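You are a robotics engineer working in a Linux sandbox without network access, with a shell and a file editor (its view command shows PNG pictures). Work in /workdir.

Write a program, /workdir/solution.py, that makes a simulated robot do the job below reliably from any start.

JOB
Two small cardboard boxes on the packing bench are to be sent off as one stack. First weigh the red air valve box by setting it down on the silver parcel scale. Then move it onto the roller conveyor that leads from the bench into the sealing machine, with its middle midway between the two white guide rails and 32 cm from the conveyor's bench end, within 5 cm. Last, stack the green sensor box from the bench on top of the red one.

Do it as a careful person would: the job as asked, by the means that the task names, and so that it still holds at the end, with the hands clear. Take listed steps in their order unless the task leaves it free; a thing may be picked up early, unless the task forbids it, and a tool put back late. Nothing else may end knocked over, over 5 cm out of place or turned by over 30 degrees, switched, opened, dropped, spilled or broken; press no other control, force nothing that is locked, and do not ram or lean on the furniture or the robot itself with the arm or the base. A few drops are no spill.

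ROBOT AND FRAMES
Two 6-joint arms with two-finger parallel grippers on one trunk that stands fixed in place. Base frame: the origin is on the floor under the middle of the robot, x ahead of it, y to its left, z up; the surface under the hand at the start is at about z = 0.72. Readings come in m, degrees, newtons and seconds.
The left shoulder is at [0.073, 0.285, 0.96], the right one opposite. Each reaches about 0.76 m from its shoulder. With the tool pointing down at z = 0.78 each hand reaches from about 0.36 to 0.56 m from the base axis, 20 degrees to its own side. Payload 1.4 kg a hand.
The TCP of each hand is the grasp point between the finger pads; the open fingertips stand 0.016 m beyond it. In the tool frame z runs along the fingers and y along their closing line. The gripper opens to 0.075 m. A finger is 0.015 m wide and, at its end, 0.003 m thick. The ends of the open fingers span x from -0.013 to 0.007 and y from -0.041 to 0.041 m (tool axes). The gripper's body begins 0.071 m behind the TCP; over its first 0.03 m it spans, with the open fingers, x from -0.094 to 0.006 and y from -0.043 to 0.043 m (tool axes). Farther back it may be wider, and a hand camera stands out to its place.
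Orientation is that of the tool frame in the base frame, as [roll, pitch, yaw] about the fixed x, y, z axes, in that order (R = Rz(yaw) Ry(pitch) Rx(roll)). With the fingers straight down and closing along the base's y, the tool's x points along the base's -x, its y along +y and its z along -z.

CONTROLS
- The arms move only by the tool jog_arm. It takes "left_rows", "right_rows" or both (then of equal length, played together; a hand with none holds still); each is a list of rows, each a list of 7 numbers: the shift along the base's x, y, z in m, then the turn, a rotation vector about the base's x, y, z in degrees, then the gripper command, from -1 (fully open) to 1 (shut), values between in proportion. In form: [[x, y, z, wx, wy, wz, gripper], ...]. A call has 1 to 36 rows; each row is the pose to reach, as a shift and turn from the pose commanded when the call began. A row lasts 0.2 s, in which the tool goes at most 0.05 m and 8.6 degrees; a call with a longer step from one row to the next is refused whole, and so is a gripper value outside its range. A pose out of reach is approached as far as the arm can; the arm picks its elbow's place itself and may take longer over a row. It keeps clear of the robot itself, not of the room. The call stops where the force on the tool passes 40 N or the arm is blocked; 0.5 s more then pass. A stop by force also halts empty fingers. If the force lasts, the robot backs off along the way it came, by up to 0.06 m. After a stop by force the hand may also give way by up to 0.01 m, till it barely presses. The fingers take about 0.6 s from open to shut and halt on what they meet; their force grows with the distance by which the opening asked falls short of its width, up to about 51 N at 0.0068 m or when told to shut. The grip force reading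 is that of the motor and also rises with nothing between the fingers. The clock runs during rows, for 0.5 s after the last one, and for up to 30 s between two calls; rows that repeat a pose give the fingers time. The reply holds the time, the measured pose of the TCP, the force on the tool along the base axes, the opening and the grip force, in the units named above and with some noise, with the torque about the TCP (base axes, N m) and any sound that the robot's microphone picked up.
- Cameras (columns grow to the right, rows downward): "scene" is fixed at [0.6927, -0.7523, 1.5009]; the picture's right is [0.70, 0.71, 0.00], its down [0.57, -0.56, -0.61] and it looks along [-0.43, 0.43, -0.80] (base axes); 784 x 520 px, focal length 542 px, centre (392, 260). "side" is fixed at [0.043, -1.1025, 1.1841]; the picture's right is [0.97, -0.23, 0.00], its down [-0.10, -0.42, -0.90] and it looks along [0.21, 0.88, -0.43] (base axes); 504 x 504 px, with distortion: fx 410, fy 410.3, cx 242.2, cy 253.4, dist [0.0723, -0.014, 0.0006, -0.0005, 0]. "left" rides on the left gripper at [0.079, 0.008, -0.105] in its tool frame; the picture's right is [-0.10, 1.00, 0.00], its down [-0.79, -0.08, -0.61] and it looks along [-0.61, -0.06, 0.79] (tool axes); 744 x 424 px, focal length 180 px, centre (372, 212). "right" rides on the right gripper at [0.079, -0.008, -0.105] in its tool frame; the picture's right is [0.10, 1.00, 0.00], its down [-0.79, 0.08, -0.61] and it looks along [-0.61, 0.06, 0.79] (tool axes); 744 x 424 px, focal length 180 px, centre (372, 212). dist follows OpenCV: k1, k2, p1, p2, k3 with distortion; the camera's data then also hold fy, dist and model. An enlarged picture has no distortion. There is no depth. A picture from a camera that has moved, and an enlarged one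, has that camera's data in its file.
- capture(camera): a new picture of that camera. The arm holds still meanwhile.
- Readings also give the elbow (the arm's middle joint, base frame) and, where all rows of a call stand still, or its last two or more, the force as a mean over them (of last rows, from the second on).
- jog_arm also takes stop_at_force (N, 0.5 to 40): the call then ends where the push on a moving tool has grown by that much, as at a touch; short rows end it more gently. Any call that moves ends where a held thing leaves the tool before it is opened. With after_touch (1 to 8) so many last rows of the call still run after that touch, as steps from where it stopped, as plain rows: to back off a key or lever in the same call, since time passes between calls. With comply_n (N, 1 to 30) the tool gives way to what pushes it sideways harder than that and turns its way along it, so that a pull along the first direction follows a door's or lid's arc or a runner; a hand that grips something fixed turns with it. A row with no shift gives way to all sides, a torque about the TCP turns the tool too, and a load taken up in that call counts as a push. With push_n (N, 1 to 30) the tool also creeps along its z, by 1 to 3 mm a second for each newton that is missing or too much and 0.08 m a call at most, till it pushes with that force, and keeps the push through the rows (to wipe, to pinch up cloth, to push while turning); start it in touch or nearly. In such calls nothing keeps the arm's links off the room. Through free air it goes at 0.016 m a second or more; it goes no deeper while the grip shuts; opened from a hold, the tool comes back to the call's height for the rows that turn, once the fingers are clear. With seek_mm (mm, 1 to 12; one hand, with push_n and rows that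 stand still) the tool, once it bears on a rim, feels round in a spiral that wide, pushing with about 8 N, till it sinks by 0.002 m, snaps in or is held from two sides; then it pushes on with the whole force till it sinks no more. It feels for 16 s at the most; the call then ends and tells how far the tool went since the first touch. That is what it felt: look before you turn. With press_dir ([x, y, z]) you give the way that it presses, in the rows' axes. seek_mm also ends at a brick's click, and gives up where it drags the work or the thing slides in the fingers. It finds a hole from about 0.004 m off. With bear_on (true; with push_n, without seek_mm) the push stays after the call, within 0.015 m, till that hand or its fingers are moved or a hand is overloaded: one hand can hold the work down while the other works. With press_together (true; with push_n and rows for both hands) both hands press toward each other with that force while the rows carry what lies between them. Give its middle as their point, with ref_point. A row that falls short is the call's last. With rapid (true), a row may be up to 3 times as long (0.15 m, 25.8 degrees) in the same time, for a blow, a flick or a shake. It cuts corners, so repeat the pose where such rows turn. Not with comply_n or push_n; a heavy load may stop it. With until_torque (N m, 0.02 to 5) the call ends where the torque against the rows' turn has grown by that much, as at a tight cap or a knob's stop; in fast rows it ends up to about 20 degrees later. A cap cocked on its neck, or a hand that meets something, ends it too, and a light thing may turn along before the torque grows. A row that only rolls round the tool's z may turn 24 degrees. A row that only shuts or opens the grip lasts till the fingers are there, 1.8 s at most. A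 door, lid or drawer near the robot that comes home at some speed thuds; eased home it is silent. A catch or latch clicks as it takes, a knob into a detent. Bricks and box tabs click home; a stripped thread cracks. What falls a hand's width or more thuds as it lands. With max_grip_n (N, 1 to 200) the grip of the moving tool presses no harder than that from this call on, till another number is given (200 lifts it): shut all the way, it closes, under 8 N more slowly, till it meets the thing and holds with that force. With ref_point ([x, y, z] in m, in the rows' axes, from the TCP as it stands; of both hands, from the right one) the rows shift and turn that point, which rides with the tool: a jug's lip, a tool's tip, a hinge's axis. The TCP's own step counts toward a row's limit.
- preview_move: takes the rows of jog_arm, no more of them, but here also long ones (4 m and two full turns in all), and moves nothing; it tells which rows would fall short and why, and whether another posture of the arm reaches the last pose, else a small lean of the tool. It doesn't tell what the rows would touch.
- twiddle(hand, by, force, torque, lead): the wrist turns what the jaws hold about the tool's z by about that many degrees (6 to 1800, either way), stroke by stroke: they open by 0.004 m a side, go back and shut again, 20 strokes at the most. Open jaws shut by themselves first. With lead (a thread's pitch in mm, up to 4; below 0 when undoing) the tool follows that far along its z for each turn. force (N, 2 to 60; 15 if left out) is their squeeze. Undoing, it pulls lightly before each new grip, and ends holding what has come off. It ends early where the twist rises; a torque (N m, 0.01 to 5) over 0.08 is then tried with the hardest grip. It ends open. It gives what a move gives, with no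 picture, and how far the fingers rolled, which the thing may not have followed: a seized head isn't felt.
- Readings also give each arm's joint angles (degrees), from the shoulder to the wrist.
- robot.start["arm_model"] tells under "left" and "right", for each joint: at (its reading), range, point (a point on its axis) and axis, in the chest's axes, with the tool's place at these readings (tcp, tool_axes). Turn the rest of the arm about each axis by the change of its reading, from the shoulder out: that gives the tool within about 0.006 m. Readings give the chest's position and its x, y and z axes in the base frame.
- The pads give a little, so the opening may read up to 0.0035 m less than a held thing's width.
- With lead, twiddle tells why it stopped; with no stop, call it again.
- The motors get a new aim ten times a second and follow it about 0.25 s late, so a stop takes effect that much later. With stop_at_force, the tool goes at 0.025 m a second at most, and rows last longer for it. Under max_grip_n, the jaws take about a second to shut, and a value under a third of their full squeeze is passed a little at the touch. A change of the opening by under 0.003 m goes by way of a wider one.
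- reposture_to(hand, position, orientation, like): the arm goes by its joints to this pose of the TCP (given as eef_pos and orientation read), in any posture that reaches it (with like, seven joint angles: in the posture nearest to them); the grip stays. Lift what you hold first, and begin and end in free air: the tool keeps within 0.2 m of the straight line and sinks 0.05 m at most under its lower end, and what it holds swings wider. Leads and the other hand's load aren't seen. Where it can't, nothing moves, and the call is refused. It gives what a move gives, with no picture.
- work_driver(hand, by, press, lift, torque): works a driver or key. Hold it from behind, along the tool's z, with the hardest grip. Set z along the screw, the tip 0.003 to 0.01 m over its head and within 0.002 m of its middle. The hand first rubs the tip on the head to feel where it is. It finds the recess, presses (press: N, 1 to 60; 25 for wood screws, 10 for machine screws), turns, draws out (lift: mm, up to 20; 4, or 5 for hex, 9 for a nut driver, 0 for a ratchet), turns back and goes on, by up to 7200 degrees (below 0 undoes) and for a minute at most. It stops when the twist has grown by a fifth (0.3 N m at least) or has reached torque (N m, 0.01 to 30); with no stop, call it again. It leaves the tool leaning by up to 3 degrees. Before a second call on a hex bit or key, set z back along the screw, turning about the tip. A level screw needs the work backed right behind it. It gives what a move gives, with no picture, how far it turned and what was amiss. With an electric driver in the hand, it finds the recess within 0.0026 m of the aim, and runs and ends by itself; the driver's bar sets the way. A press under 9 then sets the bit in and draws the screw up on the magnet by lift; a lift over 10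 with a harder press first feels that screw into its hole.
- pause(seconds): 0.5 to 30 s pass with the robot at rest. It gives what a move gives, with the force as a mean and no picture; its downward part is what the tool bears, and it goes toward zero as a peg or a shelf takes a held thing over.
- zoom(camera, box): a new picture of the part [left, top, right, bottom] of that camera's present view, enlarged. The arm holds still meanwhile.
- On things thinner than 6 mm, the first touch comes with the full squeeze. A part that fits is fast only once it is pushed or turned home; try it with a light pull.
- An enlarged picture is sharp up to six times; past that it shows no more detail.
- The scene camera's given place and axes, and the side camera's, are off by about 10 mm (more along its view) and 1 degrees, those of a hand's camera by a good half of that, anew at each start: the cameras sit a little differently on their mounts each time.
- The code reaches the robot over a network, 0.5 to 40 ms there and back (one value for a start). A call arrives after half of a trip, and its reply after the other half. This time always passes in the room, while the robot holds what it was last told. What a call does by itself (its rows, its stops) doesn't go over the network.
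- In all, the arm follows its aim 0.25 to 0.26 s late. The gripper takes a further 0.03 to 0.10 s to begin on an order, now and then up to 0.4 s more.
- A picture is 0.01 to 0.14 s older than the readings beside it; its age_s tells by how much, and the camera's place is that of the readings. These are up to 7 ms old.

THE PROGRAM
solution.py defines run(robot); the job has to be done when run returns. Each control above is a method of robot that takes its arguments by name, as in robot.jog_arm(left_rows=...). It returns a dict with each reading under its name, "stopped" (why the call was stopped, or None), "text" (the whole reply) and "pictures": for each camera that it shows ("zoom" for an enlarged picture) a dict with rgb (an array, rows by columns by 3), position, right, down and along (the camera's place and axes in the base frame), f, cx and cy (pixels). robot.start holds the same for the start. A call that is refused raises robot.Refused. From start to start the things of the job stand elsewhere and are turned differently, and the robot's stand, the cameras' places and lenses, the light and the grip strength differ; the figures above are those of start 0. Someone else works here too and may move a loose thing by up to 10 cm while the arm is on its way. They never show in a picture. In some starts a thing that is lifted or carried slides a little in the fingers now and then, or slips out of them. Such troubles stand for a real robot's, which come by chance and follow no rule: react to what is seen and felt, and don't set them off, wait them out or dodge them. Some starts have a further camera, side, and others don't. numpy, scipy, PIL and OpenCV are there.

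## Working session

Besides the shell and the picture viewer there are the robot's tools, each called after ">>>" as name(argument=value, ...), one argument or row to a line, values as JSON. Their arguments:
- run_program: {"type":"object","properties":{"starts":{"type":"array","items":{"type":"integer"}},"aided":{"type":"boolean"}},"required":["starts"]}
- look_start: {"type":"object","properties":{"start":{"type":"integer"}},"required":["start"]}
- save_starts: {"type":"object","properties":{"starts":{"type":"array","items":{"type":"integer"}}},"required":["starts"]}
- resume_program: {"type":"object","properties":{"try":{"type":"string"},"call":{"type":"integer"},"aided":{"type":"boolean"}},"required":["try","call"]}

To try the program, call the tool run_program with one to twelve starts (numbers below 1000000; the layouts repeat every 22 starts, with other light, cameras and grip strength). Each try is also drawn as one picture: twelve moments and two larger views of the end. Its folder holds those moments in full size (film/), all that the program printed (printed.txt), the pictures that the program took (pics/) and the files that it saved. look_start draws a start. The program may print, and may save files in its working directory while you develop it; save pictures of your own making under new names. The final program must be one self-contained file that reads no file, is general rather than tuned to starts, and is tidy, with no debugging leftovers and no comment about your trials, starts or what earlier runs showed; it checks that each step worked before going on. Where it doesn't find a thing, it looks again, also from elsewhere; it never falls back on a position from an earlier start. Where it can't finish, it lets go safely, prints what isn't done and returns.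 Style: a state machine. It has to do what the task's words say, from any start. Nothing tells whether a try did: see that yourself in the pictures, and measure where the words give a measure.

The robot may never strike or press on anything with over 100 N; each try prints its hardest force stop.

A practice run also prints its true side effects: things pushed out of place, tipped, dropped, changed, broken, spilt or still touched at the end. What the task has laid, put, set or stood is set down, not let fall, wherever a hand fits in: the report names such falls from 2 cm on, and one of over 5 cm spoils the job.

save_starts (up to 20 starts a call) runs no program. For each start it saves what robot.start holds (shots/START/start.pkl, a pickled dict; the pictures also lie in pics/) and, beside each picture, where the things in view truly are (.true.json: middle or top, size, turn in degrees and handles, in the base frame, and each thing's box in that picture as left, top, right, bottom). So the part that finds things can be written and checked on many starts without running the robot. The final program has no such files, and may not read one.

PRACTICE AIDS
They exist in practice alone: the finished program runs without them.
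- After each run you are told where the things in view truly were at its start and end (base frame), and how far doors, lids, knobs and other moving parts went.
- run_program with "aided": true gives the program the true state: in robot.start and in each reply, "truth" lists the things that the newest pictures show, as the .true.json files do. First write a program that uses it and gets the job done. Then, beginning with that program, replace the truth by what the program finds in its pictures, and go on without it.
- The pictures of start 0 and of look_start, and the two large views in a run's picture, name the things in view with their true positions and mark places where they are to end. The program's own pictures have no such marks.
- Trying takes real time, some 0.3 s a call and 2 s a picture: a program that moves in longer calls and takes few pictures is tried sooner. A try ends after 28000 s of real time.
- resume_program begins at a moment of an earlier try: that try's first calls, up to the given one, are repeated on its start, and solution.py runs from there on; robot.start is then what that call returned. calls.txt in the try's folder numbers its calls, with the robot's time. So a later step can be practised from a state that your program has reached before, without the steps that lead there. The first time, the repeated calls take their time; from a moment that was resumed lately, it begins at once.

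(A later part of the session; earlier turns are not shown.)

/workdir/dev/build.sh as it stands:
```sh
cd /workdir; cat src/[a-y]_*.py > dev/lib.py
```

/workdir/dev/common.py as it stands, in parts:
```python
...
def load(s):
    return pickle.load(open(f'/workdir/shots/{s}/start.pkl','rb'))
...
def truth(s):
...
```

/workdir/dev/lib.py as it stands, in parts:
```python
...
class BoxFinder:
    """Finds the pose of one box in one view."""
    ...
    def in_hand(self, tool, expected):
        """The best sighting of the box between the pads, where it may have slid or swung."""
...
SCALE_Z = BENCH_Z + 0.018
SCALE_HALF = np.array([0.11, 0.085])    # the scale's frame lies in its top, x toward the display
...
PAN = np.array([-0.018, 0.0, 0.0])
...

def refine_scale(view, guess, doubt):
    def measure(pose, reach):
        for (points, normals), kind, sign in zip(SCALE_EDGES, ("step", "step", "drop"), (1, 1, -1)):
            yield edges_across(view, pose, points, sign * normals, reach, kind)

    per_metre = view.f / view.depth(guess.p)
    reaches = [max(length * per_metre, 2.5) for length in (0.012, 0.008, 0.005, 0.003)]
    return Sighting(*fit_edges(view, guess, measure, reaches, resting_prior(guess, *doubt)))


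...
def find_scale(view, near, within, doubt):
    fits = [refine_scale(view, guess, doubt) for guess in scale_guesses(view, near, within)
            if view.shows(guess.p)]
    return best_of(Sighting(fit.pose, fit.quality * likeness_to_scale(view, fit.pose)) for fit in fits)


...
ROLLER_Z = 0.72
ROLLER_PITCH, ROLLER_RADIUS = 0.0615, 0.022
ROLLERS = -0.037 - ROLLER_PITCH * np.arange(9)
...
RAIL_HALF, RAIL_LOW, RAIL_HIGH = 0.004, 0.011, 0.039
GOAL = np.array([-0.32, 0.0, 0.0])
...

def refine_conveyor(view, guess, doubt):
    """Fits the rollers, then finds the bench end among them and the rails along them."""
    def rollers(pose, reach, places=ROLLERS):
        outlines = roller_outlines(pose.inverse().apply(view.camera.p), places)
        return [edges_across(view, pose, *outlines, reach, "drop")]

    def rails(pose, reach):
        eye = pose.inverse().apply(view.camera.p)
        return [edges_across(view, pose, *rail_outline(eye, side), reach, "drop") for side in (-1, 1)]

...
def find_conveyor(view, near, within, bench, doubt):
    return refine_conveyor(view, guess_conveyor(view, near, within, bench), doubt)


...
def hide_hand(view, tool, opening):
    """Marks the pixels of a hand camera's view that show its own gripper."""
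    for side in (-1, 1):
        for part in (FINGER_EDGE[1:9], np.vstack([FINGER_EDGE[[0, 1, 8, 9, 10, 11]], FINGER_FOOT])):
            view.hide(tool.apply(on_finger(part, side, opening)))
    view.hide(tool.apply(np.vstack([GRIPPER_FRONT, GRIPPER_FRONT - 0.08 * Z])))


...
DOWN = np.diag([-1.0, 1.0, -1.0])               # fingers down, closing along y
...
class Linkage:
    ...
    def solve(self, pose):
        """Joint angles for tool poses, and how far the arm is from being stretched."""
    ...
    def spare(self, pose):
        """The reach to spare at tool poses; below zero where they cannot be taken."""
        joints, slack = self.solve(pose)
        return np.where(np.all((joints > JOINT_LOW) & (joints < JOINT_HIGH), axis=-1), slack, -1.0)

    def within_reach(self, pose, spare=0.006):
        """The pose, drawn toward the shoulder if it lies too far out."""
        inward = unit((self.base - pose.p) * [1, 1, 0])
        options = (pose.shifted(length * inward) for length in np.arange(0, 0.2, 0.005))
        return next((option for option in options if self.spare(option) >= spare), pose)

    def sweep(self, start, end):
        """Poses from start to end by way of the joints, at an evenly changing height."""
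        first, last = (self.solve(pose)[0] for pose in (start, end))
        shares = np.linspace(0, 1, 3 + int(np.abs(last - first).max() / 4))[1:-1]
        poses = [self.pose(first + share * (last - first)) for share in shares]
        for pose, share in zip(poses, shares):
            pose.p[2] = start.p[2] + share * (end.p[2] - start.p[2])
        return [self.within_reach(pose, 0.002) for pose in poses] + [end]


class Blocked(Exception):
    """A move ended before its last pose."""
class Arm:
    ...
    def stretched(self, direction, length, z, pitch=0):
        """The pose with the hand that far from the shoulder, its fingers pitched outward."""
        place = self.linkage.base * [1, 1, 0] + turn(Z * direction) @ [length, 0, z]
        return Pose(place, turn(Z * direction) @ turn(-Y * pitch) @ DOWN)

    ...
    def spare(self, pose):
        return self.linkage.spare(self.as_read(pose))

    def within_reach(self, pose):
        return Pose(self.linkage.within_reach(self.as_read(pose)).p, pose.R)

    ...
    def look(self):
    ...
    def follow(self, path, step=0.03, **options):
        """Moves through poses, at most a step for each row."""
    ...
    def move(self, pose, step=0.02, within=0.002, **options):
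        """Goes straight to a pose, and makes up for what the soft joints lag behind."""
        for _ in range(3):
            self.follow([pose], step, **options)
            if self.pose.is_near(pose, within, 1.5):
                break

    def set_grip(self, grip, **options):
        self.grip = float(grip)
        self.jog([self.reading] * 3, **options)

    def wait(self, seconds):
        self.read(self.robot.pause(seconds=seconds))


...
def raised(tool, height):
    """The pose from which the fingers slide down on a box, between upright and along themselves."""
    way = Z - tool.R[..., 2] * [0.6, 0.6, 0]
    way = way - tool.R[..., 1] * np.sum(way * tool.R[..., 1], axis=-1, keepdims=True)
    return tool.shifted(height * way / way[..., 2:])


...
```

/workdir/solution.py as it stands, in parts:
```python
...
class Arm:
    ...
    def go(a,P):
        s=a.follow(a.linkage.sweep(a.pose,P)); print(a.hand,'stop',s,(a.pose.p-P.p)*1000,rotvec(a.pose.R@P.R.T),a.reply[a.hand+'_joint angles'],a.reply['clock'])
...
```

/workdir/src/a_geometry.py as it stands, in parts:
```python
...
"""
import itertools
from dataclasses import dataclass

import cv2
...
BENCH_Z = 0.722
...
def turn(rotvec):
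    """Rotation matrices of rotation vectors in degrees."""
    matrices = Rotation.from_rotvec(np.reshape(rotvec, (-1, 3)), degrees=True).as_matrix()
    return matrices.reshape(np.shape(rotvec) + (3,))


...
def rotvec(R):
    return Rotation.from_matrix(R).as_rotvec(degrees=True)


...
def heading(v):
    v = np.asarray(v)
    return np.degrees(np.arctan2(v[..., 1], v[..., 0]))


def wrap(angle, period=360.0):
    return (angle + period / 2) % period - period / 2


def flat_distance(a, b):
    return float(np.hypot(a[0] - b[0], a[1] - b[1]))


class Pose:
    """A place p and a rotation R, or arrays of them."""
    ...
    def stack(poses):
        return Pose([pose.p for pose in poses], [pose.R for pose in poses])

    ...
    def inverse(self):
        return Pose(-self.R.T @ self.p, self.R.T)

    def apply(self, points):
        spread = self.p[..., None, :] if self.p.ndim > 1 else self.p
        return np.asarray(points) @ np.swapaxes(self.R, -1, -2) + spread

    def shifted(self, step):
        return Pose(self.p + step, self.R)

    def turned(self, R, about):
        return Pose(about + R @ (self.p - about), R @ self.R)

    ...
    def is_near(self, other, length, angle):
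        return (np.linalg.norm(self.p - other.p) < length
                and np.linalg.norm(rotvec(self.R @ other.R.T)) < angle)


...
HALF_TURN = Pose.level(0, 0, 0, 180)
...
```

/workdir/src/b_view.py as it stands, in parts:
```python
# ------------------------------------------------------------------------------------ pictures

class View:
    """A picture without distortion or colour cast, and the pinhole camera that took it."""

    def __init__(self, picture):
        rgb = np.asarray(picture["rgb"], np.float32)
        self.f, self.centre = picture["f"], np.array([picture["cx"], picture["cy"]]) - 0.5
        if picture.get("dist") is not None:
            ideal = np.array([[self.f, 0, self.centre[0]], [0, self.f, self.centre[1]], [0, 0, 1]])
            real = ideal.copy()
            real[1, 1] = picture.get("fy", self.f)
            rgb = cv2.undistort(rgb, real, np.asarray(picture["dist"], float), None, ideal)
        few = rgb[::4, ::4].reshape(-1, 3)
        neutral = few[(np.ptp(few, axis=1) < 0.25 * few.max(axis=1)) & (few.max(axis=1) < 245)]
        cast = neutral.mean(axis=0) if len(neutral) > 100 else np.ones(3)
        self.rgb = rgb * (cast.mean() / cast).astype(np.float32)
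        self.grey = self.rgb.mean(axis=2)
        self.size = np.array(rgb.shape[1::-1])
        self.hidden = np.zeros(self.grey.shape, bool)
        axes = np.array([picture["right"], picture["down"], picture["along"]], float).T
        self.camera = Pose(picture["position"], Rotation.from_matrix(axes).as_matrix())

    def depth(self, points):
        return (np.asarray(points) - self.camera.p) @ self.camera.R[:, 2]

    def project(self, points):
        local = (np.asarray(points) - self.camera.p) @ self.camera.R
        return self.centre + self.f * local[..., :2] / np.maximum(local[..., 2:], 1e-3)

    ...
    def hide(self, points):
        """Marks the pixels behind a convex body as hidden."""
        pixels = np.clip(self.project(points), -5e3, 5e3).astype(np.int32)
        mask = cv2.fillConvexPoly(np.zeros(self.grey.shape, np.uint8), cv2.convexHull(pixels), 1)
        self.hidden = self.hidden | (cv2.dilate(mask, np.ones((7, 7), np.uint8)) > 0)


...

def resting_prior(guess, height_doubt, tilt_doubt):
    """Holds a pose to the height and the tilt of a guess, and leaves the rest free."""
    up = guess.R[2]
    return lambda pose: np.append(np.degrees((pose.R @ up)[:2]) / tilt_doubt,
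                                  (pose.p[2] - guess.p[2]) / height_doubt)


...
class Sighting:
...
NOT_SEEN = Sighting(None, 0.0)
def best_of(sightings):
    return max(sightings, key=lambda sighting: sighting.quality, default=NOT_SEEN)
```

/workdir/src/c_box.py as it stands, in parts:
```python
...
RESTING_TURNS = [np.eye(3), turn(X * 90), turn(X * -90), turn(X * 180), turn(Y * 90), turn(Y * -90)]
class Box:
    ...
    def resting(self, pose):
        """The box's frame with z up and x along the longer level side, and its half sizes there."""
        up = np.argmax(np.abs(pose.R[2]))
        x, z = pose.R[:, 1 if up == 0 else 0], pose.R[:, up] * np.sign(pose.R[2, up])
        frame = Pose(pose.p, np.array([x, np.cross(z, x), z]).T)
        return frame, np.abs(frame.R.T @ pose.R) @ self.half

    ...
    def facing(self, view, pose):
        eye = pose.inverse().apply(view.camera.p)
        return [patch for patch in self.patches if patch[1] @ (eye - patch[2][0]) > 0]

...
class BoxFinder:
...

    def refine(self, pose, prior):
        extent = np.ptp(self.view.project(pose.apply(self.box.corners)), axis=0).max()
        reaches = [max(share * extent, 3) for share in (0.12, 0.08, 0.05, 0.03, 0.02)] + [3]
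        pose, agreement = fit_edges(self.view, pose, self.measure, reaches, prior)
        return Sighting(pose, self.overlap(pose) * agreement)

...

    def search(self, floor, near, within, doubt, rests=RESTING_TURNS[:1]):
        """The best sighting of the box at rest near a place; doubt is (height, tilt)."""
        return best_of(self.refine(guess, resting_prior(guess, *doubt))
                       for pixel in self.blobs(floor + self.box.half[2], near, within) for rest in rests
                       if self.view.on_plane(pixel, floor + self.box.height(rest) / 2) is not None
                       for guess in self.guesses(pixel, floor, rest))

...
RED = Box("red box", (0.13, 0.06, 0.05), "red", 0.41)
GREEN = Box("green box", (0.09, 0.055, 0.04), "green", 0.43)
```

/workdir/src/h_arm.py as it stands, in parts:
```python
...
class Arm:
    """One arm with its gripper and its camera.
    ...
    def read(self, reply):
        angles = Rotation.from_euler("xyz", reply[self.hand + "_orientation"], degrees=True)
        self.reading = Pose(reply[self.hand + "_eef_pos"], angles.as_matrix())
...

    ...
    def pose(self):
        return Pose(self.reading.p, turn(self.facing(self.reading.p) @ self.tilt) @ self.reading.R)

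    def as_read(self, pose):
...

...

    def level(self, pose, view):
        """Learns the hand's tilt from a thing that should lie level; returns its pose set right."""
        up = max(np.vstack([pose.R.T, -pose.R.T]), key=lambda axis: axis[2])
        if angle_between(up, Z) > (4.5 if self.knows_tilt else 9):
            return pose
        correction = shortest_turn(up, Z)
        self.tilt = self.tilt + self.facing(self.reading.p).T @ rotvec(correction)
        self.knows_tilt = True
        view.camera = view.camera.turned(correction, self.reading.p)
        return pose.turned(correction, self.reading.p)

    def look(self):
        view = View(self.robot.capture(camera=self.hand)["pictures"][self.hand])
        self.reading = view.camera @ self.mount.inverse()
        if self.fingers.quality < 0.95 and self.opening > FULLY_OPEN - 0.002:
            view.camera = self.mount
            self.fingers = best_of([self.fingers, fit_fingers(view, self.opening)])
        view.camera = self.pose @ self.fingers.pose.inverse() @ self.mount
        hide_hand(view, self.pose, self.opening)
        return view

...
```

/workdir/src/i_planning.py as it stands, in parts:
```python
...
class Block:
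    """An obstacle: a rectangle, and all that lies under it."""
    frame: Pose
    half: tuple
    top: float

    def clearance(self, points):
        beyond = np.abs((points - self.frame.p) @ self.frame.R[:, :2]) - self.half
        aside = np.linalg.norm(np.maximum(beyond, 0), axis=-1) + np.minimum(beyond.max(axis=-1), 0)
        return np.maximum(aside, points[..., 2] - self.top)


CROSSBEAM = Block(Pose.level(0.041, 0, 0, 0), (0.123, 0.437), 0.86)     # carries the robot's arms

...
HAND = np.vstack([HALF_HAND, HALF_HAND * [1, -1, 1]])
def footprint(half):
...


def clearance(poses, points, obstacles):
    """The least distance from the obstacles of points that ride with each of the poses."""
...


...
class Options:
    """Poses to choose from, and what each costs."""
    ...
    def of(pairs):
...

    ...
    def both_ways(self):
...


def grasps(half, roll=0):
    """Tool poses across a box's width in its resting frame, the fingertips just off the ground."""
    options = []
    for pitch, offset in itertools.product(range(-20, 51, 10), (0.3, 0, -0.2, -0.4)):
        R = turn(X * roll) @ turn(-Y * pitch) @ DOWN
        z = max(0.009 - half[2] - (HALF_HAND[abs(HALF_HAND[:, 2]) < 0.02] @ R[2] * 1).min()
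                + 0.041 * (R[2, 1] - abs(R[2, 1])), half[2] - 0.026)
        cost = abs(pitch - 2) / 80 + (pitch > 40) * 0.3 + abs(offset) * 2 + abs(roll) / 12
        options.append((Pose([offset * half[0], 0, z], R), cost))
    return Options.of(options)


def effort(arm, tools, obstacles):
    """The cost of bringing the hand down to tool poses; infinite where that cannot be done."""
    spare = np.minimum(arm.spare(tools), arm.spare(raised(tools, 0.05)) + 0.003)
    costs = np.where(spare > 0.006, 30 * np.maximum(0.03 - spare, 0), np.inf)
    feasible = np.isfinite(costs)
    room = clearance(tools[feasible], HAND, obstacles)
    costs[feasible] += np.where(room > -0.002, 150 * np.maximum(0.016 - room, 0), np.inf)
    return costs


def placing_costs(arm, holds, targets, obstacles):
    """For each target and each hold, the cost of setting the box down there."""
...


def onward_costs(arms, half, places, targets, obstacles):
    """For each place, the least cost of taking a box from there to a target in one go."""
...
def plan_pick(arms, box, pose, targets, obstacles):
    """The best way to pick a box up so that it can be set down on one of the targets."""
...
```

```bash
cd /workdir; python - <<'E'
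s=open('src/i_planning.py').read()
a=s.index("        z = max(0.009"); b=s.index("        cost = abs(pitch")
s=s[:a]+"        z = max(0.009 - half[2] - (HAND @ R[2]).min(), half[2] - 0.026)\n"+s[b:]
open('src/i_planning.py','w').write(s)

s=open('src/b_view.py').read()
s=s.replace('''        self.hidden = np.zeros(self.grey.shape, bool)
''','''        self.hidden = np.zeros(self.grey.shape, bool)
        self.doubt = 0.003, 0.7     # how far heights and tilts may seem off in this view
''')
s=s.replace('''def resting_prior(guess, height_doubt, tilt_doubt):
    """Holds a pose to the height and the tilt of a guess, and leaves the rest free."""
    up = guess.R[2]
''','''def resting_prior(view, guess):
    """Holds a pose to the height and the tilt of a guess, and leaves the rest free."""
    up, (height_doubt, tilt_doubt) = guess.R[2], view.doubt
''')
open('src/b_view.py','w').write(s)
s=open('src/c_box.py').read()
s=s.replace("def search(self, floor, near, within, doubt, rests=RESTING_TURNS[:1]):","def search(self, floor, near, within, rests=RESTING_TURNS[:1]):").replace("near a place; doubt is (height, tilt).","near a place.")
s=s.replace("self.refine(guess, resting_prior(guess, *doubt))","self.refine(guess)")
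s=s.replace("    def refine(self, pose, prior):\n","    def refine(self, pose, prior=None):\n        prior = prior or resting_prior(self.view, pose)\n")
open('src/c_box.py','w').write(s)
for f in ('d_scale','e_conveyor'):
    s=open(f'src/{f}.py').read()
    s=s.replace("resting_prior(guess, *doubt)","resting_prior(view, guess)").replace(", doubt)",")")
    open(f'src/{f}.py','w').write(s)
s=open('src/h_arm.py').read()
s=s.replace('''        hide_hand(view, self.pose, self.opening)
''','''        view.doubt = 0.01, 4
        hide_hand(view, self.pose, self.opening)
''')
s=s.replace('''        return Pose(self.reading.p, turn(self.facing(self.reading.p) @ self.tilt) @ self.reading.R)
''','''        return self.as_true(self.reading)

    def as_true(self, pose):
        return Pose(pose.p, turn(self.facing(pose.p) @ self.tilt) @ pose.R)
''')
s=s.replace('''    def level(self''','''    def sweep(self, start, end):
        return [self.as_true(pose) for pose in self.linkage.sweep(self.as_read(start), self.as_read(end))]

    def level(self''')
open('src/h_arm.py','w').write(s)
E
cat > src/j_world.py <<'E'
# --------------------------------------------------------------------------- what is known so far

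STOPOVER_COST = 2.0
GAP_AT_GOAL = ROLLERS[4] - ROLLER_PITCH / 2     # a box lies best across a gap between rollers


class World:
    """Where the things were last seen, and what follows from that."""

    def __init__(self):
        self.poses = dict.fromkeys((RED, GREEN, "scale", "conveyor"))
        self.clear_places = []      # places on the bench where a box has stood
        self.weighed = False

    @property
    def goal(self):
        return self.poses["conveyor"].apply(GOAL)

    def block(self, box):
        frame, half = box.resting(self.poses[box])
        return Block(Pose.level(*frame.p, frame.yaw), half[:2], frame.p[2] + half[2])

    def obstacles(self, box=None, above=0.0):
        """What the hand has to keep clear of while it deals with a box."""
        blocks = [self.block(other) for other in (RED, GREEN)
                  if other is not box and self.poses[other] is not None]
        if self.poses["scale"] is not None:
            blocks.append(Block(self.poses["scale"], SCALE_HALF, SCALE_Z))
        if self.poses["conveyor"] is not None:
            blocks += [Block(self.poses["conveyor"] @ Pose.level(-0.285, side * 0.205, 0, 0),
                             (0.27, 0.03), ROLLER_Z + RAIL_HIGH) for side in (-1, 1)]
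        return [CROSSBEAM] + [block for block in blocks if block.top > above]

    def floor(self, box, place):
        """The height of what a box would rest on at a place."""
        below = [block.top for block in self.obstacles(box)[1:]
                 if block.clearance(place * [1, 1, 0]) < 0]
        return max(below, default=BENCH_Z)

    def is_upright(self, box):
        return self.poses[box].lean < 25

    def rests_on(self, box, centre, within):
        pose = self.poses[box]
        return (pose.lean < 8 and flat_distance(pose.p, centre) < within
                and abs(pose.p[2] - box.half[2] - centre[2]) < 0.013)

    def red_on_scale(self):
        return self.rests_on(RED, self.poses["scale"].apply(PAN), 0.035)

    def red_on_goal(self):
        return self.rests_on(RED, self.goal, 0.036)

    def green_on_red(self, within=0.016):
        return self.rests_on(GREEN, self.poses[RED].apply(RED.half[2] * Z), within)

    def on_scale(self):
        pan = self.poses["scale"].apply(PAN) + RED.half[2] * Z
        shifts = [np.zeros(3)] + [0.015 * turn(Z * angle) @ X for angle in range(0, 360, 60)]
        return Options.of((Pose.level(*(pan + shift), yaw), 40 * np.linalg.norm(shift))
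                          for shift in shifts for yaw in range(0, 180, 15))

    def on_conveyor(self):
        conveyor = self.poses["conveyor"]
        middle = Pose.level(*conveyor.p[:2], ROLLER_Z + RED.half[2], conveyor.yaw)
        return Options.of((middle @ Pose.level(GAP_AT_GOAL, y, 0, yaw), 45 * abs(y) + abs(yaw) / 50)
                          for y in np.linspace(-0.025, 0.025, 11) for yaw in range(-30, 31, 10))

    def on_red(self):
        red = self.poses[RED]
        middle = Pose.level(*(red.p + (RED.half[2] + GREEN.half[2]) * Z), red.yaw)
        return Options.of((middle @ Pose.level(0, y, 0, yaw), 200 * abs(y) + abs(yaw) / 12)
                          for y in (-0.005, 0, 0.005) for yaw in range(-30, 31, 10))

    def is_free(self, box, half, places):
        """At which of these poses a box lies on the bench with room around it."""
        outline = footprint(half)
        inside = self.poses["conveyor"].inverse().apply(places.apply(outline))[..., 0].min(axis=-1)
        return (inside > 0.01) & (clearance(places, outline, self.obstacles(box)) > 0.012)

    def on_bench(self, box, half):
        steps = np.array([[x, y, 0] for x, y in itertools.product((-0.05, -0.025, 0, 0.025, 0.05), repeat=2)
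                          if abs(x) + abs(y) < 0.06])
        spots = Options.of((Pose.level(*(place + step)[:2], BENCH_Z + half[2], yaw), 4 * np.abs(step).sum())
                           for place in self.clear_places for step in steps for yaw in range(0, 180, 15))
        free = self.is_free(box, half, spots.poses)
        return Options(spots.poses[free], spots.costs[free])

    def targets(self, arms, box, destination):
        """Places for a box at its destination, and stopovers on the bench for a new grip."""
        spots, obstacles = self.on_bench(box, box.half), self.obstacles(box)
        if destination == "bench":
            return spots
        final = {"scale": self.on_scale, "conveyor": self.on_conveyor, RED: self.on_red}[destination]()
        if destination == "scale":
            onward = onward_costs(arms, box.half, final.poses, self.on_conveyor(), obstacles)
            final.costs += np.minimum(onward, onward.min(initial=1) + STOPOVER_COST) / 2
        onward = onward_costs(arms, box.half, spots.poses, final, obstacles)
        return final + Options(spots.poses, spots.costs + STOPOVER_COST + np.minimum(onward, 20))


E
python - <<'E'
s=open('/workdir/src/i_planning.py').read()
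s=s.replace('''    feasible = np.isfinite(costs)
    room = clearance(tools[feasible], HAND, obstacles)
    costs[feasible] += np.where(room > -0.002, 150 * np.maximum(0.016 - room, 0), np.inf)
''','''    feasible = np.isfinite(costs)
    room = clearance(tools[feasible], HAND, obstacles)
    costs[feasible] += np.where(room > -0.002, 150 * np.maximum(0.016 - room, 0), np.inf)
''')
s=s.replace('''        return np.maximum(aside, points[..., 2] - self.top)
''','''        return np.where(points[..., 2] > self.top + self.headroom, np.inf, aside)
''').replace("    top: float\n","    top: float\n    headroom: float = 0.005\n")
s=s.replace('''    def clearance(self, points):
''','''    def clearance(self, points):
        """How far to its side each point is; infinite for those that pass over it."""
''').replace("(0.123, 0.437), 0.86)  ","(0.123, 0.437), 0.857, 0.015)  ")
open('/workdir/src/i_planning.py','w').write(s)
s=open('/workdir/src/j_world.py').read()
s=s.replace("def obstacles(self, box=None, above=0.0):","def obstacles(self, box=None):").replace("[CROSSBEAM] + [block for block in blocks if block.top > above]","[CROSSBEAM] + blocks")
open('/workdir/src/j_world.py','w').write(s)
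E
sh dev/build.sh
cat > dev/t_plan.py <<'E'
import sys,time; sys.path.insert(0,'dev')
from calib import *
np.set_printoptions(precision=3,suppress=True,linewidth=200)
class Rb: pass
def world(s):
    T=truth(s); w=World(); C=room(s); C.p[2]=0.72
    w.poses={RED:Pose.level(*T['red']['centre'],T['red']['yaw']),GREEN:Pose.level(*T['green']['centre'],T['green']['yaw']),'conveyor':C}
    w.poses['scale']=Pose.level(*T['parcel scale pan']['top'],C.yaw)@Pose.level(0.018,0,0,0)
    w.clear_places=[w.poses[RED].p,w.poses[GREEN].p]; return w
def desc(h):
    e=Rotation.from_matrix(h.R@DOWN.T).as_euler('ZXY',degrees=True); return f"pit{-e[2]:.0f} rol{e[1]:.0f} off{h.p[0]*1000*np.cos(np.radians(e[0])):.0f}"
if __name__=='__main__':
  for s in range(22):
    r=Rb(); r.start=load(s); arms=[Arm(r,'right',0),Arm(r,'left',30)]; w=world(s); out=[]; t=time.time()
    for a in arms: a.tilt=np.array([float(sys.argv[1]),float(sys.argv[2]),0])
    for box,dest in ((RED,'scale'),(RED,'conveyor'),(GREEN,RED)):
        for k in range(3):
            T=w.targets(arms,box,dest); ob=w.obstacles(box); p=plan_pick(arms,box,w.poses[box],T,ob)
            if p.cost>15: out.append('NONE'); break
            TT=T.both_ways(); c=placing_costs(p.arm,Pose.stack([p.hold]),TT,ob)[:,0]; j=c.argmin(); P=TT.poses[j]
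            w.poses[box]=P; p.arm.reading=P@p.hold
            done={'scale':w.red_on_scale,'conveyor':w.red_on_goal,RED:w.green_on_red}[dest]()
            extra=''
            if dest=='conveyor' and done: q=w.poses['conveyor'].inverse()@P; extra=f" y{q.p[1]*1000:.0f} yaw{wrap(q.yaw,180):.0f}"
            out.append(f"{p.arm.hand[0]} {p.cost:.1f} {desc(p.hold)}{extra}"+('' if done else f' STOP{P.p[:2]}'))
            if done: break
    print(s,' | '.join(out),round(time.time()-t,1))
E
python dev/t_plan.py 1.5 2
```

```text
0 r 0.2 pit-0 rol0 off0 | r 0.0 pit-0 rol0 off0 y0 yaw0 | r 1.2 pit0 rol10 off0 1.1
1 r 0.2 pit-0 rol0 off-0 | r 0.0 pit-0 rol0 off-0 y0 yaw0 | r 0.5 pit-10 rol0 off0 1.7
2 r 0.5 pit-10 rol0 off0 | r 0.1 pit-10 rol0 off0 y0 yaw0 | r 5.3 pit50 rol-10 off-18 STOP[ 0.564 -0.245] | r 0.2 pit10 rol0 off0 1.7
3 l 1.3 pit40 rol0 off0 | r 1.1 pit50 rol0 off0 y0 yaw0 | l 2.6 pit10 rol0 off-0 STOP[0.444 0.148] | r 0.7 pit30 rol0 off0 1.5
4 r 0.3 pit-0 rol0 off0 | r 0.0 pit-0 rol0 off0 y0 yaw0 | r 0.4 pit10 rol0 off-0 1.3
5 l 1.3 pit-0 rol0 off20 | l 1.4 pit50 rol0 off-0 y0 yaw10 | l 1.2 pit50 rol0 off-0 0.9
6 r 0.3 pit-0 rol0 off0 | r 0.0 pit-0 rol0 off0 y0 yaw0 | r 0.8 pit30 rol0 off0 1.2
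7 r 0.2 pit-0 rol0 off0 | r 0.0 pit-0 rol0 off0 y0 yaw0 | r 0.3 pit-0 rol0 off0 1.7
8 r 0.2 pit-0 rol0 off0 | r 0.0 pit-0 rol0 off0 y0 yaw0 | r 0.5 pit20 rol0 off0 0.9
9 r 0.4 pit-0 rol0 off0 | r 0.1 pit-0 rol0 off0 y0 yaw0 | NONE 0.9
10 r 0.4 pit-10 rol0 off0 | r 0.2 pit-10 rol0 off0 y0 yaw0 | r 0.7 pit40 rol0 off-0 0.8
11 r 0.3 pit-0 rol0 off0 | r 0.0 pit-0 rol0 off0 y0 yaw0 | r 0.4 pit10 rol0 off0 1.0
12 r 0.5 pit-10 rol0 off0 | r 0.1 pit-10 rol0 off0 y0 yaw0 | NONE 0.8
13 l 2.9 pit50 rol0 off0 | l 3.5 pit50 rol0 off0 STOP[0.448 0.175] | r 0.7 pit40 rol0 off0 y0 yaw0 | l 2.8 pit10 rol0 off-0 STOP[0.448 0.15 ] | r 0.7 pit30 rol0 off0 2.1
14 r 0.2 pit-0 rol0 off0 | r 0.0 pit-0 rol0 off0 y0 yaw0 | NONE 0.7
15 r 0.4 pit-0 rol0 off0 | r 0.1 pit-0 rol0 off0 y0 yaw0 | NONE 0.8
16 l 3.2 pit40 rol0 off-26 | r 1.2 pit50 rol0 off0 y0 yaw0 | l 2.7 pit-0 rol0 off0 STOP[0.433 0.168] | r 0.7 pit40 rol0 off0 1.5
17 r 1.0 pit-0 rol0 off-0 | r 1.5 pit-20 rol0 off-0 y-10 yaw-30 | r 2.9 pit30 rol0 off0 STOP[ 0.498 -0.182] | r 0.5 pit-20 rol0 off0 1.1
18 r 0.2 pit-0 rol0 off0 | r 0.0 pit-0 rol0 off0 y0 yaw0 | r 0.6 pit20 rol0 off0 1.6
19 r 0.8 pit30 rol0 off0 | r 0.4 pit30 rol0 off0 y0 yaw0 | r 0.4 pit10 rol0 off0 1.3
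20 l 0.7 pit-0 rol0 off-0 | l 1.4 pit50 rol0 off0 y0 yaw10 | l 2.9 pit-0 rol0 off0 STOP[0.313 0.275] | r 0.7 pit40 rol0 off0 1.6
21 r 0.2 pit-0 rol0 off0 | r 0.0 pit-0 rol0 off0 y0 yaw0 | r 1.2 pit40 rol0 off0 1.1
```

```bash
cd /workdir; cat > src/k_job.py <<'E'
# ------------------------------------------------------------------------------- state machine

WORK_AREA, WORK_RADIUS = np.array([0.35, -0.15, BENCH_Z]), 0.62
SURE, LIKELY = 0.68, 0.42       # qualities of a sighting
GRIP_FORCE, GUARD_FORCE = 30, 22
HOVER, CLOSE = 0.095, 0.045     # heights of the hand above a grasp
MAX_STEPS = 120


def name_of(thing):
    return getattr(thing, "name", thing)


class Job:
    """Each state is a method that does one step, checks it, and returns the next state."""

    def __init__(self, robot):
        self.robot, self.world = robot, World()
        self.arms = [Arm(robot, "right", 0), Arm(robot, "left", 30)]
        self.arm = self.arms[0]
        self.box = self.destination = None
        self.hold = None        # the planned pose of the tool in the box's frame
        self.held = None        # while the box is in the hand, its pose in the tool's frame
        self.conveyor_checked = False
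        self.bias = np.zeros(3)     # by which the scene camera misplaces things
        self.visits = Counter()

    def run(self):
        state = self.search
        for _ in range(MAX_STEPS):
            self.visits[state.__name__] += 1
            try:
                state = state()
            except (Blocked, self.robot.Refused) as trouble:
                print(f"{state.__name__}: {trouble}")
                state = self.recover
            if state is None:
                return
        self.give_up()

    # States

    def search(self):
        """Looks for whatever is missing, from more and more places."""
        world = self.world
        best = {thing: NOT_SEEN for thing, pose in world.poses.items() if pose is None}
        for camera, view in self.viewpoints():
            for thing in best:
                if world.poses[thing] is None:
                    bench = best["scale"].pose if "scale" in best else world.poses["scale"]
                    best[thing] = best_of([best[thing], self.find(thing, camera, view, bench)])
                    if best[thing].quality > (LIKELY if thing == "conveyor" else SURE):
                        world.poses[thing] = best[thing].pose
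            if all(pose is not None for pose in world.poses.values()):
                break
        for thing, sighting in best.items():
            if sighting.quality < LIKELY:
                print(f"The {name_of(thing)} is nowhere to be seen.")
                return self.give_up
            world.poses[thing] = sighting.pose
        return self.choose if self.conveyor_checked else self.check_conveyor

    def check_conveyor(self):
        """Measures the conveyor with a hand camera, which sees both rails."""
        world, rough, best = self.world, self.world.poses["conveyor"], NOT_SEEN
        for along, length in ((-0.15, 0.2), (-0.05, 0.1), (-0.25, 0.28)):
            spot = rough.apply(along * X)
            arm = self.use(min(self.arms, key=lambda arm: flat_distance(arm.linkage.base, spot)))
            away = flat_distance(arm.linkage.base, spot) - length
            self.travel(arm.stretched(heading(spot - arm.linkage.base), np.clip(away, 0.24, 0.4), 0.96))
            view = arm.look()
            sighting = refine_conveyor(view, rough)
            if sighting.quality > max(best.quality, 0.55):
                pose = arm.level(sighting.pose, view)
                pose = pose.turned(turn(Z * np.clip(wrap(rough.yaw - pose.yaw), -4, 4)), arm.reading.p)
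                best = Sighting(Pose.level(*pose.p[:2], ROLLER_Z, pose.yaw), sighting.quality)
            if best.quality > SURE:
                break
        if best is not NOT_SEEN:
            world.poses["conveyor"] = best.pose
            shift = (best.pose.p - rough.p) * [1, 1, 0]
            for thing in (RED, GREEN, "scale") if np.linalg.norm(shift) < 0.045 else ():
                world.poses[thing] = world.poses[thing].shifted(shift)
        elif self.visits["check_conveyor"] == 1:
            world.poses["conveyor"] = None
            return self.search
        self.conveyor_checked = True
        return self.choose

    def choose(self):
        """Decides which box is to go where next."""
        world = self.world
        for box in (RED, GREEN):
            world.note_clear_place(box)
        if not world.weighed:
            self.box, self.destination = RED, "scale"
        elif world.red_on_goal() and world.green_on_red():
            return self.finish
        elif world.red_on_goal():
            self.box, self.destination = GREEN, RED
        elif flat_distance(world.poses[GREEN].p, world.goal) < 0.1:
            self.box, self.destination = GREEN, "bench"
        else:
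            self.box, self.destination = RED, "conveyor"
        return self.approach

    def approach(self):
        """Brings a hand above the box, until the box is seen where the plan expects it."""
        world, box = self.world, self.box
        targets = world.targets(self.arms, box, self.destination)
        pick = plan_pick(self.arms, box, world.poses[box], targets, world.obstacles(box))
        if pick.cost > 4.5:
            return self.draw_nearer
        self.hold, expected = pick.hold, world.poses[box]
        arm = self.use(pick.arm)
        self.travel(arm.within_reach(raised(expected @ self.hold, HOVER)))
        if not self.sight(box, arm.look()):
            return self.lose(box)
        world.poses[box] = world.alike(box, world.poses[box], expected)
        return self.grasp if world.poses[box].is_near(expected, 0.02, 12) else self.choose

    def grasp(self):
        """Lowers the open fingers around the box, shuts them, and lifts it."""
        world, box, arm = self.world, self.box, self.arm
        for height, step in ((CLOSE, 0.02), (0.0, 0.008)):
            expected = world.poses[box]
            arm.move(arm.within_reach(raised(expected @ self.hold, height), 0.001), step)
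            seen = self.sight(box, arm.look())
            if not seen or not world.poses[box].is_near(expected, 0.015, 10):
                self.withdraw()
                return self.choose if self.sight(box, arm.look()) else self.lose(box)
        arm.set_grip(1, max_grip_n=GRIP_FORCE)
        if not self.is_gripping():
            print(f"The fingers missed the {box.name}.")
            arm.set_grip(-1)
            self.withdraw()
            return self.choose
        self.held = arm.pose.inverse() @ world.poses[box]
        self.held.p[1] = 0
        self.withdraw()
        self.sight_held(arm.look())
        return self.carry

    def carry(self):
        """Takes the box to its place, with a look at that place from beside it."""
        world, arm = self.world, self.arm
        target, support = self.pick_target()
        if target is None:
            return self.give_up
        if support in ("scale", RED):
            self.travel(self.lookout(target))
            view = arm.look()
            self.sight_held(view)
            if not self.sight(support, view):
                world.poses[support] = None
                return self.search
        return self.set_down

    def set_down(self):
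        """Lowers the box onto its place and lets go."""
        world, box, arm = self.world, self.box, self.arm
        for attempt in range(3):
            target, support = self.pick_target()
            if target is None:
                return self.give_up
            above = arm.within_reach((target @ self.held.inverse()).shifted(0.045 * Z))
            if arm.pose.is_near(above, 0.02, 10) and attempt:
                break
            self.travel(above)
            view = arm.look()
            self.sight_held(view)
            self.confirm(support, view)
        tool = target @ self.held.inverse()
        arm.move(arm.within_reach(tool.shifted(0.015 * Z), 0.001), 0.012)
        arm.follow([tool.shifted(-0.003 * Z)], 0.004)
        world.poses[box], self.held = target, None
        arm.set_grip(-1)
        self.withdraw()
        return self.check_placing

    def check_placing(self):
        """Sees where the box has come to rest; on the scale it is left time to be weighed."""
        world, box, arm = self.world, self.box, self.arm
        arm.wait(2.0 if self.destination == "scale" else 0.5)
        view = arm.look()
        if not self.sight(box, view):
            return self.lose(box)
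        if self.destination == "scale" and world.red_on_scale():
            print("The red box is weighed.")
            world.weighed = True
        return self.choose

    def draw_nearer(self):
        print("out of reach")
        return self.give_up

    def recover(self):
        """After a stopped move: backs off, and finds out whether the box is still in the hand."""
        if self.visits["recover"] > 8:
            return self.give_up
        if self.held is not None and not self.is_gripping():
            print(f"The {self.box.name} has left the hand.")
            self.world.poses[self.box], self.held = None, None
        if self.held is None:
            self.arm.set_grip(-1)
        self.withdraw()
        if any(pose is None for pose in self.world.poses.values()):
            return self.search
        return self.choose if self.held is None else self.carry

    def finish(self):
        """Takes the hands away and makes sure that the stack still stands."""
        world, arm = self.world, self.arm
        if not (self.sight(GREEN, view := arm.look()) and self.sight(RED, view)):
            print("cannot verify")
        self.park(arm)
        print("Done: the red box is weighed and lies on the conveyor, with the green box on top.")
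        return None

    def give_up(self):
        print("give up")
        return None

    def lose(self, box):
        self.world.poses[box] = None
        return self.search

    # Looking

    def viewpoints(self):
        """Views from the fixed cameras, again with the arms out of their way, then from the hands."""
        fixed = [camera for camera in ("scene", "side") if camera in self.robot.start["pictures"]]
        for again in (False, True):
            for camera in fixed:
                yield camera, View(self.robot.capture(camera=camera)["pictures"][camera])
            yield self.arm.hand, self.hand_view()
            if not again and self.held is None:
                for arm in self.arms:
                    self.park(arm)
        for arm in self.arms if self.held is None else [self.arm]:
            for direction in (0, -45, -85, 35) if arm.hand == "right" else (0, -40, 35):
                self.use(arm)
                self.travel(arm.stretched(direction if direction > -80 else -75, 0.3, 0.96))
                yield arm.hand, self.hand_view()

    def hand_view(self):
        view = self.arm.look()
        if self.held is not None:
            view.hide((self.arm.pose @ self.held).apply(self.box.corners))
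        return view

    def find(self, thing, camera, view, bench):
        """The best sighting of a thing anywhere in a view, checked enlarged if it is doubtful."""
        if thing == "conveyor":
            return NOT_SEEN if bench is None else find_conveyor(view, WORK_AREA - 0.1 * Y, 0.55, bench.p)
        sighting = self.find_near(thing, view, WORK_AREA, WORK_RADIUS)
        if 0.2 < sighting.quality <= SURE:
            middle = view.project(sighting.pose.p)
            half = (0.17 if thing == "scale" else 0.11) * view.f / view.depth(sighting.pose.p)
            box = np.clip([middle - half, middle + half], 0, view.size).astype(int).ravel().tolist()
            zoom = View(self.robot.zoom(camera=camera, box=box)["pictures"]["zoom"], like=view)
            sighting = self.find_near(thing, zoom, sighting.pose.p, 0.05)
        return sighting

    def find_near(self, thing, view, near, within):
        if thing == "scale":
            return find_scale(view, near, within)
        finder = BoxFinder(thing, view)
        floor = self.world.floor(thing, near) if within < 0.3 else BENCH_Z
        upright = finder.search(floor, near, within)
        if upright.quality > SURE:
            return upright
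        tumbled = finder.search(floor, near, within, RESTING_TURNS[1:])
        return tumbled if tumbled.quality > upright.quality + 0.1 else upright

    def sight(self, thing, view):
        """Finds a thing again in a hand's view, at or near its last place; tells whether it did."""
        world, last = self.world, self.world.poses[thing]
        if thing is RED and self.held is None and world.green_on_red(0.05):
            view.hide(world.poses[GREEN].apply(GREEN.corners))
        sighting = refine_scale(view, last) if thing == "scale" else BoxFinder(thing, view).refine(last)
        if sighting.quality < SURE:
            sighting = best_of([sighting, self.find_near(thing, view, last.p, 0.16)])
        if sighting.quality > LIKELY:
            world.poses[thing] = self.arm.level(sighting.pose, view)
        return sighting.quality > LIKELY

    def sight_held(self, view):
        """Finds the box between the fingers, and hides it from what else is sought in the view."""
        if not self.is_gripping():
            raise Blocked("the hand is empty")
        tool = self.arm.pose
        sighting = BoxFinder(self.box, view).in_hand(tool, tool @ self.held)
        if sighting.quality > 0.35:
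            self.held = tool.inverse() @ sighting.pose
        view.hide((tool @ self.held).apply(self.box.corners))

    def confirm(self, support, view):
        """From above a support, where the held box hides much of it, refines its pose."""
        world = self.world
        if support == "bench":
            return
        last = world.poses[support]
        if support == "conveyor":
            sighting = refine_conveyor(view, last)
        else:
            sighting = refine_scale(view, last) if support == "scale" else BoxFinder(RED, view).refine(last)
        self.last_confirm = sighting

    def is_gripping(self):
        return 0.035 < self.arm.opening < 0.068

    # Moving

    def use(self, arm):
        """Makes an arm the working one, with the other out of its way."""
        for other in self.arms:
            if other is not arm:
                self.park(other)
        self.arm = arm
        return arm

    def park(self, arm):
        if not arm.pose.is_near(arm.parking, 0.03, 15):
            self.travel(arm.parking, arm)

    def outline(self):
        """Points of the hand and of what it holds, in the tool's frame."""
        if self.held is None:
            return HAND
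        return np.vstack([HAND, self.held.apply(footprint(self.box.half))])

    def travel(self, end, arm=None):
        """Swings the hand to a pose, as high above the known things as it takes."""
        arm = arm or self.arm
        start, obstacles = arm.pose, self.world.obstacles(self.box if self.held else None)
        for lift in np.arange(0, 0.17, 0.02):
            height = min(start.p[2], end.p[2]) + lift
            first, last = (arm.within_reach(pose.shifted(max(height - pose.p[2], 0) * Z))
                           for pose in (start, end))
            path = arm.sweep(first, last)
            if clearance(Pose.stack(path), self.outline() - 0.015 * start.R[2], obstacles).min() > 0.015:
                break
        arm.follow([first, *path, end], 0.03 if self.held else 0.04)

    def withdraw(self):
        """Lifts the hand clear of the box, or the box clear of what it lay on."""
        arm, tool = self.arm, self.arm.pose
        if self.held is None:
            path = [raised(tool, CLOSE), raised(tool, HOVER)]
        else:
            path = [tool.shifted(0.03 * Z), tool.shifted(0.07 * Z)]
        arm.follow([arm.within_reach(pose, 0.001) for pose in path], 0.015)

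    def pick_target(self):
        """The best place for the box as it is held now, and what that place is on."""
        world, box = self.world, self.box
        targets = world.targets(self.arms, box, self.destination).both_ways()
        costs = placing_costs(self.arm, Pose.stack([self.held.inverse()]), targets, world.obstacles(box))[:, 0]
        tools = targets.poses @ self.held.inverse()
        way = np.abs(self.arm.linkage.solve(tools)[0] - self.arm.linkage.solve(self.arm.reading)[0])
        costs += np.minimum(way.max(axis=-1), 100) / 300 + np.minimum(np.linalg.norm(tools.p - self.arm.reading.p, axis=1), 0.1)
        if not np.isfinite(costs.min()):
            return None, None
        target = targets.poses[costs.argmin()]
        return target, "bench" if abs(target.p[2] - box.half[2] - BENCH_Z) < 1e-6 else self.destination

    def lookout(self, target):
        """A pose from which the place for the held box shows beside that box."""
        arm, tool = self.arm, target @ self.held.inverse()
        aside = 0.15 if self.destination == "scale" else 0.11
        options = [arm.within_reach(tool.shifted(0.075 * Z + side * aside * target.R[:, 1]))
                   for side in (-1, 1)]
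        return min(options, key=lambda pose: flat_distance(pose.p, arm.reading.p) + (
            clearance(Pose.stack([pose]), self.outline(), self.world.obstacles(self.box))[0] < 0.02
            or arm.spare(pose) < 0))


def run(robot):
    Job(robot).run()
E
python - <<'E'
s=open('/workdir/src/a_geometry.py').read()
s=s.replace("import itertools\n","import itertools\nfrom collections import Counter\n")
open('/workdir/src/a_geometry.py','w').write(s)
s=open('/workdir/src/h_arm.py').read()
s=s.replace('''    def within_reach(self, pose):
        return Pose(self.linkage.within_reach(self.as_read(pose)).p, pose.R)''','''    def within_reach(self, pose, spare=0.006):
        return Pose(self.linkage.within_reach(self.as_read(pose), spare).p, pose.R)''')
open('/workdir/src/h_arm.py','w').write(s)
s=open('/workdir/src/g_linkage.py').read()
s=s.replace("def within_reach(self, pose, spare=0.006):","def within_reach(self, pose, spare):")
open('/workdir/src/g_linkage.py','w').write(s)
s=open('/workdir/src/b_view.py').read()
s=s.replace("def __init__(self, picture):","def __init__(self, picture, like=None):")
s=s.replace('''        cast = neutral.mean(axis=0) if len(neutral) > 100 else np.ones(3)
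        self.rgb = rgb * (cast.mean() / cast).astype(np.float32)
''','''        self.cast = like.cast if like else neutral.mean(axis=0) if len(neutral) > 100 else np.ones(3)
        self.rgb = rgb * (self.cast.mean() / self.cast).astype(np.float32)
''')
open('/workdir/src/b_view.py','w').write(s)
s=open('/workdir/src/j_world.py').read()
s=s.replace('''    def is_upright(''','''    def note_clear_place(self, box):
        pose = self.poses[box]
        on_bench = self.poses["conveyor"].inverse().apply(pose.p)[0] > 0 and self.floor(box, pose.p) == BENCH_Z
        if on_bench and all(flat_distance(pose.p, place) > 0.06 for place in self.clear_places):
            self.clear_places.append(pose.p)

    @staticmethod
    def alike(box, pose, other):
        return pose

    def is_upright(''')
open('/workdir/src/j_world.py','w').write(s)
E
cat > dev/debug.py <<'E'


# ---- development only
import pickle, time
np.set_printoptions(precision=1, suppress=True, linewidth=200)
class Spy:
    def __init__(self, robot): self.r=robot; self.start=robot.start; self.Refused=robot.Refused; self.n=0; self.truth={}; self.note(robot.start); self.log=[]
    def note(self, reply):
        T=reply.get('truth') or []
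        for t in (T['things'] if isinstance(T,dict) else T):
            if t['name']=='parts pack': self.truth[RED if max(t['size'])>0.11 else GREEN]=(np.array(t['centre']),t['yaw'],t['tilt'])
            if t['name']=='parcel scale pan': self.truth['scale']=(np.array(t['top']),t['yaw']-90,0)
            if t['name']=='infeed conveyor': self.truth['conveyor']=(np.array(t['top']),t['yaw']-90,0)
        self.last=reply
    def __getattr__(self, name):
        def call(**kw):
            r=getattr(self.r,name)(**kw); self.n+=1; self.note(r)
            if name=='jog_arm':
                h='left' if 'left_rows' in kw else 'right'
                D(f"    #{self.n} jog {h[0]} {len(kw[h+'_rows'])} p",np.array(r[h+'_eef_pos'])*1000,'F',np.array(r[h+'_wrist_force']),'o',round(r[h+'_opening']*1000,1),r[h+'_grip_force'],r['stopped'] or '',[k+':'+str(v)[:150] for k,v in r.items() if k not in self.start and k!='truth'] or '')
            return r
        return call
LINES=[]
def D(*a): LINES.append(' '.join(map(str,a)))
def run(robot):
    spy=Spy(robot); job=Job(spy); views=[]
    def report(thing):
        P=job.world.poses.get(thing)
        if P is None: return 'none'
        p=P.apply({'scale':PAN,'conveyor':GOAL}.get(thing,np.zeros(3))); t=spy.truth.get(thing)
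        return f"{name_of(thing)[:5]} {p*1000} y{P.yaw:.0f} l{P.lean:.0f}"+(f" err{(p-t[0])*1000} {wrap(P.yaw-t[1],180):.1f} tl{t[2]}" if t else '')
    def wrapm(cls,name,after):
        f=getattr(cls,name)
        def g(self,*a,**k):
            r=f(self,*a,**k); after(self,a,r); return r
        g.__name__=name; setattr(cls,name,g)
    wrapm(Arm,'look',lambda s,a,v:(views.append(dict(n=spy.n,rgb=v.rgb.clip(0,255).astype(np.uint8),cam=(v.camera.p,v.camera.R),tool=(s.pose.p,s.pose.R),opening=s.opening)),D(f"    #{spy.n} look {len(views)-1} {s.hand[0]} fq{s.fingers.quality:.2f}")))
    Q=[]
    wrapm(BoxFinder,'refine',lambda s,a,r:Q.append(r.quality))
    wrapm(Job,'sight',lambda s,a,r:(D('   sight',r,report(a[0]),'q',np.array([Q[0],max(Q)])*100 if Q else '','tilt',s.arm.tilt),Q.clear()))
    wrapm(Job,'sight_held',lambda s,a,r:(D('   held',s.held.p*1000,rotvec(s.held.R@(DOWN if s.held.R[0,0]<0 else DOWN@HALF_TURN.R).T),'q',np.array([Q[0],max(Q)])*100),Q.clear()))
    wrapm(Job,'find',lambda s,a,r:(D('   find',name_of(a[0]),a[1],round(r.quality,2)),Q.clear()))
    wrapm(Job,'confirm',lambda s,a,r:(a[0]!='bench' and D('   confirm',name_of(a[0]),round(s.last_confirm.quality,2),(s.last_confirm.pose.p-s.world.poses[a[0]].p)*1000,round(s.last_confirm.pose.lean,1)),Q.clear()))
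    wrapm(Job,'pick_target',lambda s,a,r:r[0] is not None and D('   target',r[0].p*1000,round(r[0].yaw),name_of(r[1])))
    for name in STATES:
        if hasattr(Job,name): wrapm(Job,name,lambda s,a,r,name=name:D(f"{name} -> {getattr(r,'__name__',r)}",*([report(t) for t in s.world.poses] if name in('search','check_conveyor','finish') else []),f"hold {s.hold.p*1000} {Rotation.from_matrix(s.hold.R@DOWN.T).as_euler('ZXY',degrees=True)}" if name=='approach' and s.hold else ''))
    try: job.run()
    finally:
        open('debug.txt','w').write('\n'.join(LINES)+'\n'); pickle.dump(views,open('views.pkl','wb'))
STATES='search check_conveyor choose approach grasp carry set_down check_placing draw_nearer set_upright recover finish give_up'.split()
E
cat > dev/build.sh <<'E'
cd /workdir; cat src/[a-y]_*.py > dev/lib.py
if [ "$1" = final ]; then cp dev/lib.py solution.py; elif [ "$1" = debug ]; then cat dev/lib.py dev/debug.py > solution.py; fi
E
sh dev/build.sh debug; python -c "import solution"; python -m pyflakes solution.py 2>/dev/null | head
```

```text
(no output)
```

>>> run_program(
  starts=[4],
  aided=true,
)

```text
start 4: the program ran to its end; ended at 10 s after 5 calls; force stops 0; side effects: none; picture: runs/007_start4/film.png
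truly, at the start (base frame, m): parts pack middle [0.417, -0.289, 0.747], turned 93.0 degrees; parcel scale pan top [0.423, -0.5, 0.74], turned 90.0 degrees; infeed conveyor top [0.025, -0.536, 0.72], turned 90.0 degrees; parts pack middle [0.548, -0.278, 0.742], turned 168.0 degrees; measuring jug middle [0.45, 0.18, 0.794], turned 70.0 degrees; parcel scale middle [0.441, -0.5, 0.731], turned 90.0 degrees; second infeed roller middle [0.247, -0.568, 0.698], turned to 0.0 degrees (shut 0.0, open 360.0); third infeed roller middle [0.185, -0.568, 0.698], turned to 0.0 degrees (shut 0.0, open 360.0); first infeed roller middle [0.308, -0.568, 0.698], turned to 0.0 degrees (shut 0.0, open 360.0); fourth infeed roller middle [0.124, -0.568, 0.698], turned to 0.0 degrees (shut 0.0, open 360.0); parcel scale tare button middle [0.527, -0.445, 0.741], slid to -0.0 (shut 0.0, open 0.002); fifth infeed roller middle [0.062, -0.568, 0.698], turned to 0.0 degrees (shut 0.0, open 360.0)
truly, at the end (base frame, m): parts pack middle [0.417, -0.289, 0.747], turned 93.0 degrees; parcel scale pan top [0.423, -0.5, 0.74], turned 90.0 degrees; infeed conveyor top [0.025, -0.536, 0.72], turned 90.0 degrees; parts pack middle [0.548, -0.278, 0.742], turned 168.0 degrees; third infeed roller middle [0.185, -0.568, 0.698], turned to 0.0 degrees (shut 0.0, open 360.0); second infeed roller middle [0.247, -0.568, 0.698], turned to 0.0 degrees (shut 0.0, open 360.0); fourth infeed roller middle [0.124, -0.568, 0.698], turned to 0.0 degrees (shut 0.0, open 360.0); first infeed roller middle [0.308, -0.568, 0.698], turned to 0.0 degrees (shut 0.0, open 360.0); fifth infeed roller middle [0.062, -0.568, 0.698], turned to 0.0 degrees (shut 0.0, open 360.0); sixth infeed roller middle [0.001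, -0.568, 0.698], turned to 0.0 degrees (shut 0.0, open 360.0); pen pot middle [0.43, 0.59, 0.771], turned 90.0 degrees; parcel scale middle [0.441, -0.5, 0.731], turned 90.0 degrees; measuring jug middle [0.45, 0.18, 0.794], turned 70.0 degrees; seventh infeed roller middle [-0.061, -0.568, 0.698], turned to 0.0 degrees (shut 0.0, open 360.0); spray bottle trigger middle [0.595, 0.558, 0.947], turned to -0.0 degrees (shut 0.0, open 20.0); parcel scale tare button middle [0.527, -0.445, 0.741], slid to -0.0 (shut 0.0, open 0.002)
truly, parts that move: second infeed roller turns from 0 (shut) to 360 (open) degrees: 0 at the start, 0 to 0 on the way, 0 at the end; third infeed roller turns from 0 (shut) to 360 (open) degrees: 0 at the start, 0 to 0 on the way, 0 at the end; first infeed roller turns from 0 (shut) to 360 (open) degrees: 0 at the start, 0 to 0 on the way, 0 at the end; fourth infeed roller turns from 0 (shut) to 360 (open) degrees: 0 at the start, 0 to 0 on the way, 0 at the end; parcel scale tare button slides from 0 (shut) to 2 (open) mm: -0 at the start, -0 to -0 on the way, -0 at the end; fifth infeed roller turns from 0 (shut) to 360 (open) degrees: 0 at the start, 0 to 0 on the way, 0 at the end; spray bottle trigger turns from 0 (shut) to 20 (open) degrees: -0 at the start, -0 to -0 on the way, -0 at the end; sixth infeed roller turns from 0 (shut) to 360 (open) degrees: 0 at the start, 0 to 0 on the way, 0 at the end
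out of reach
give up
```

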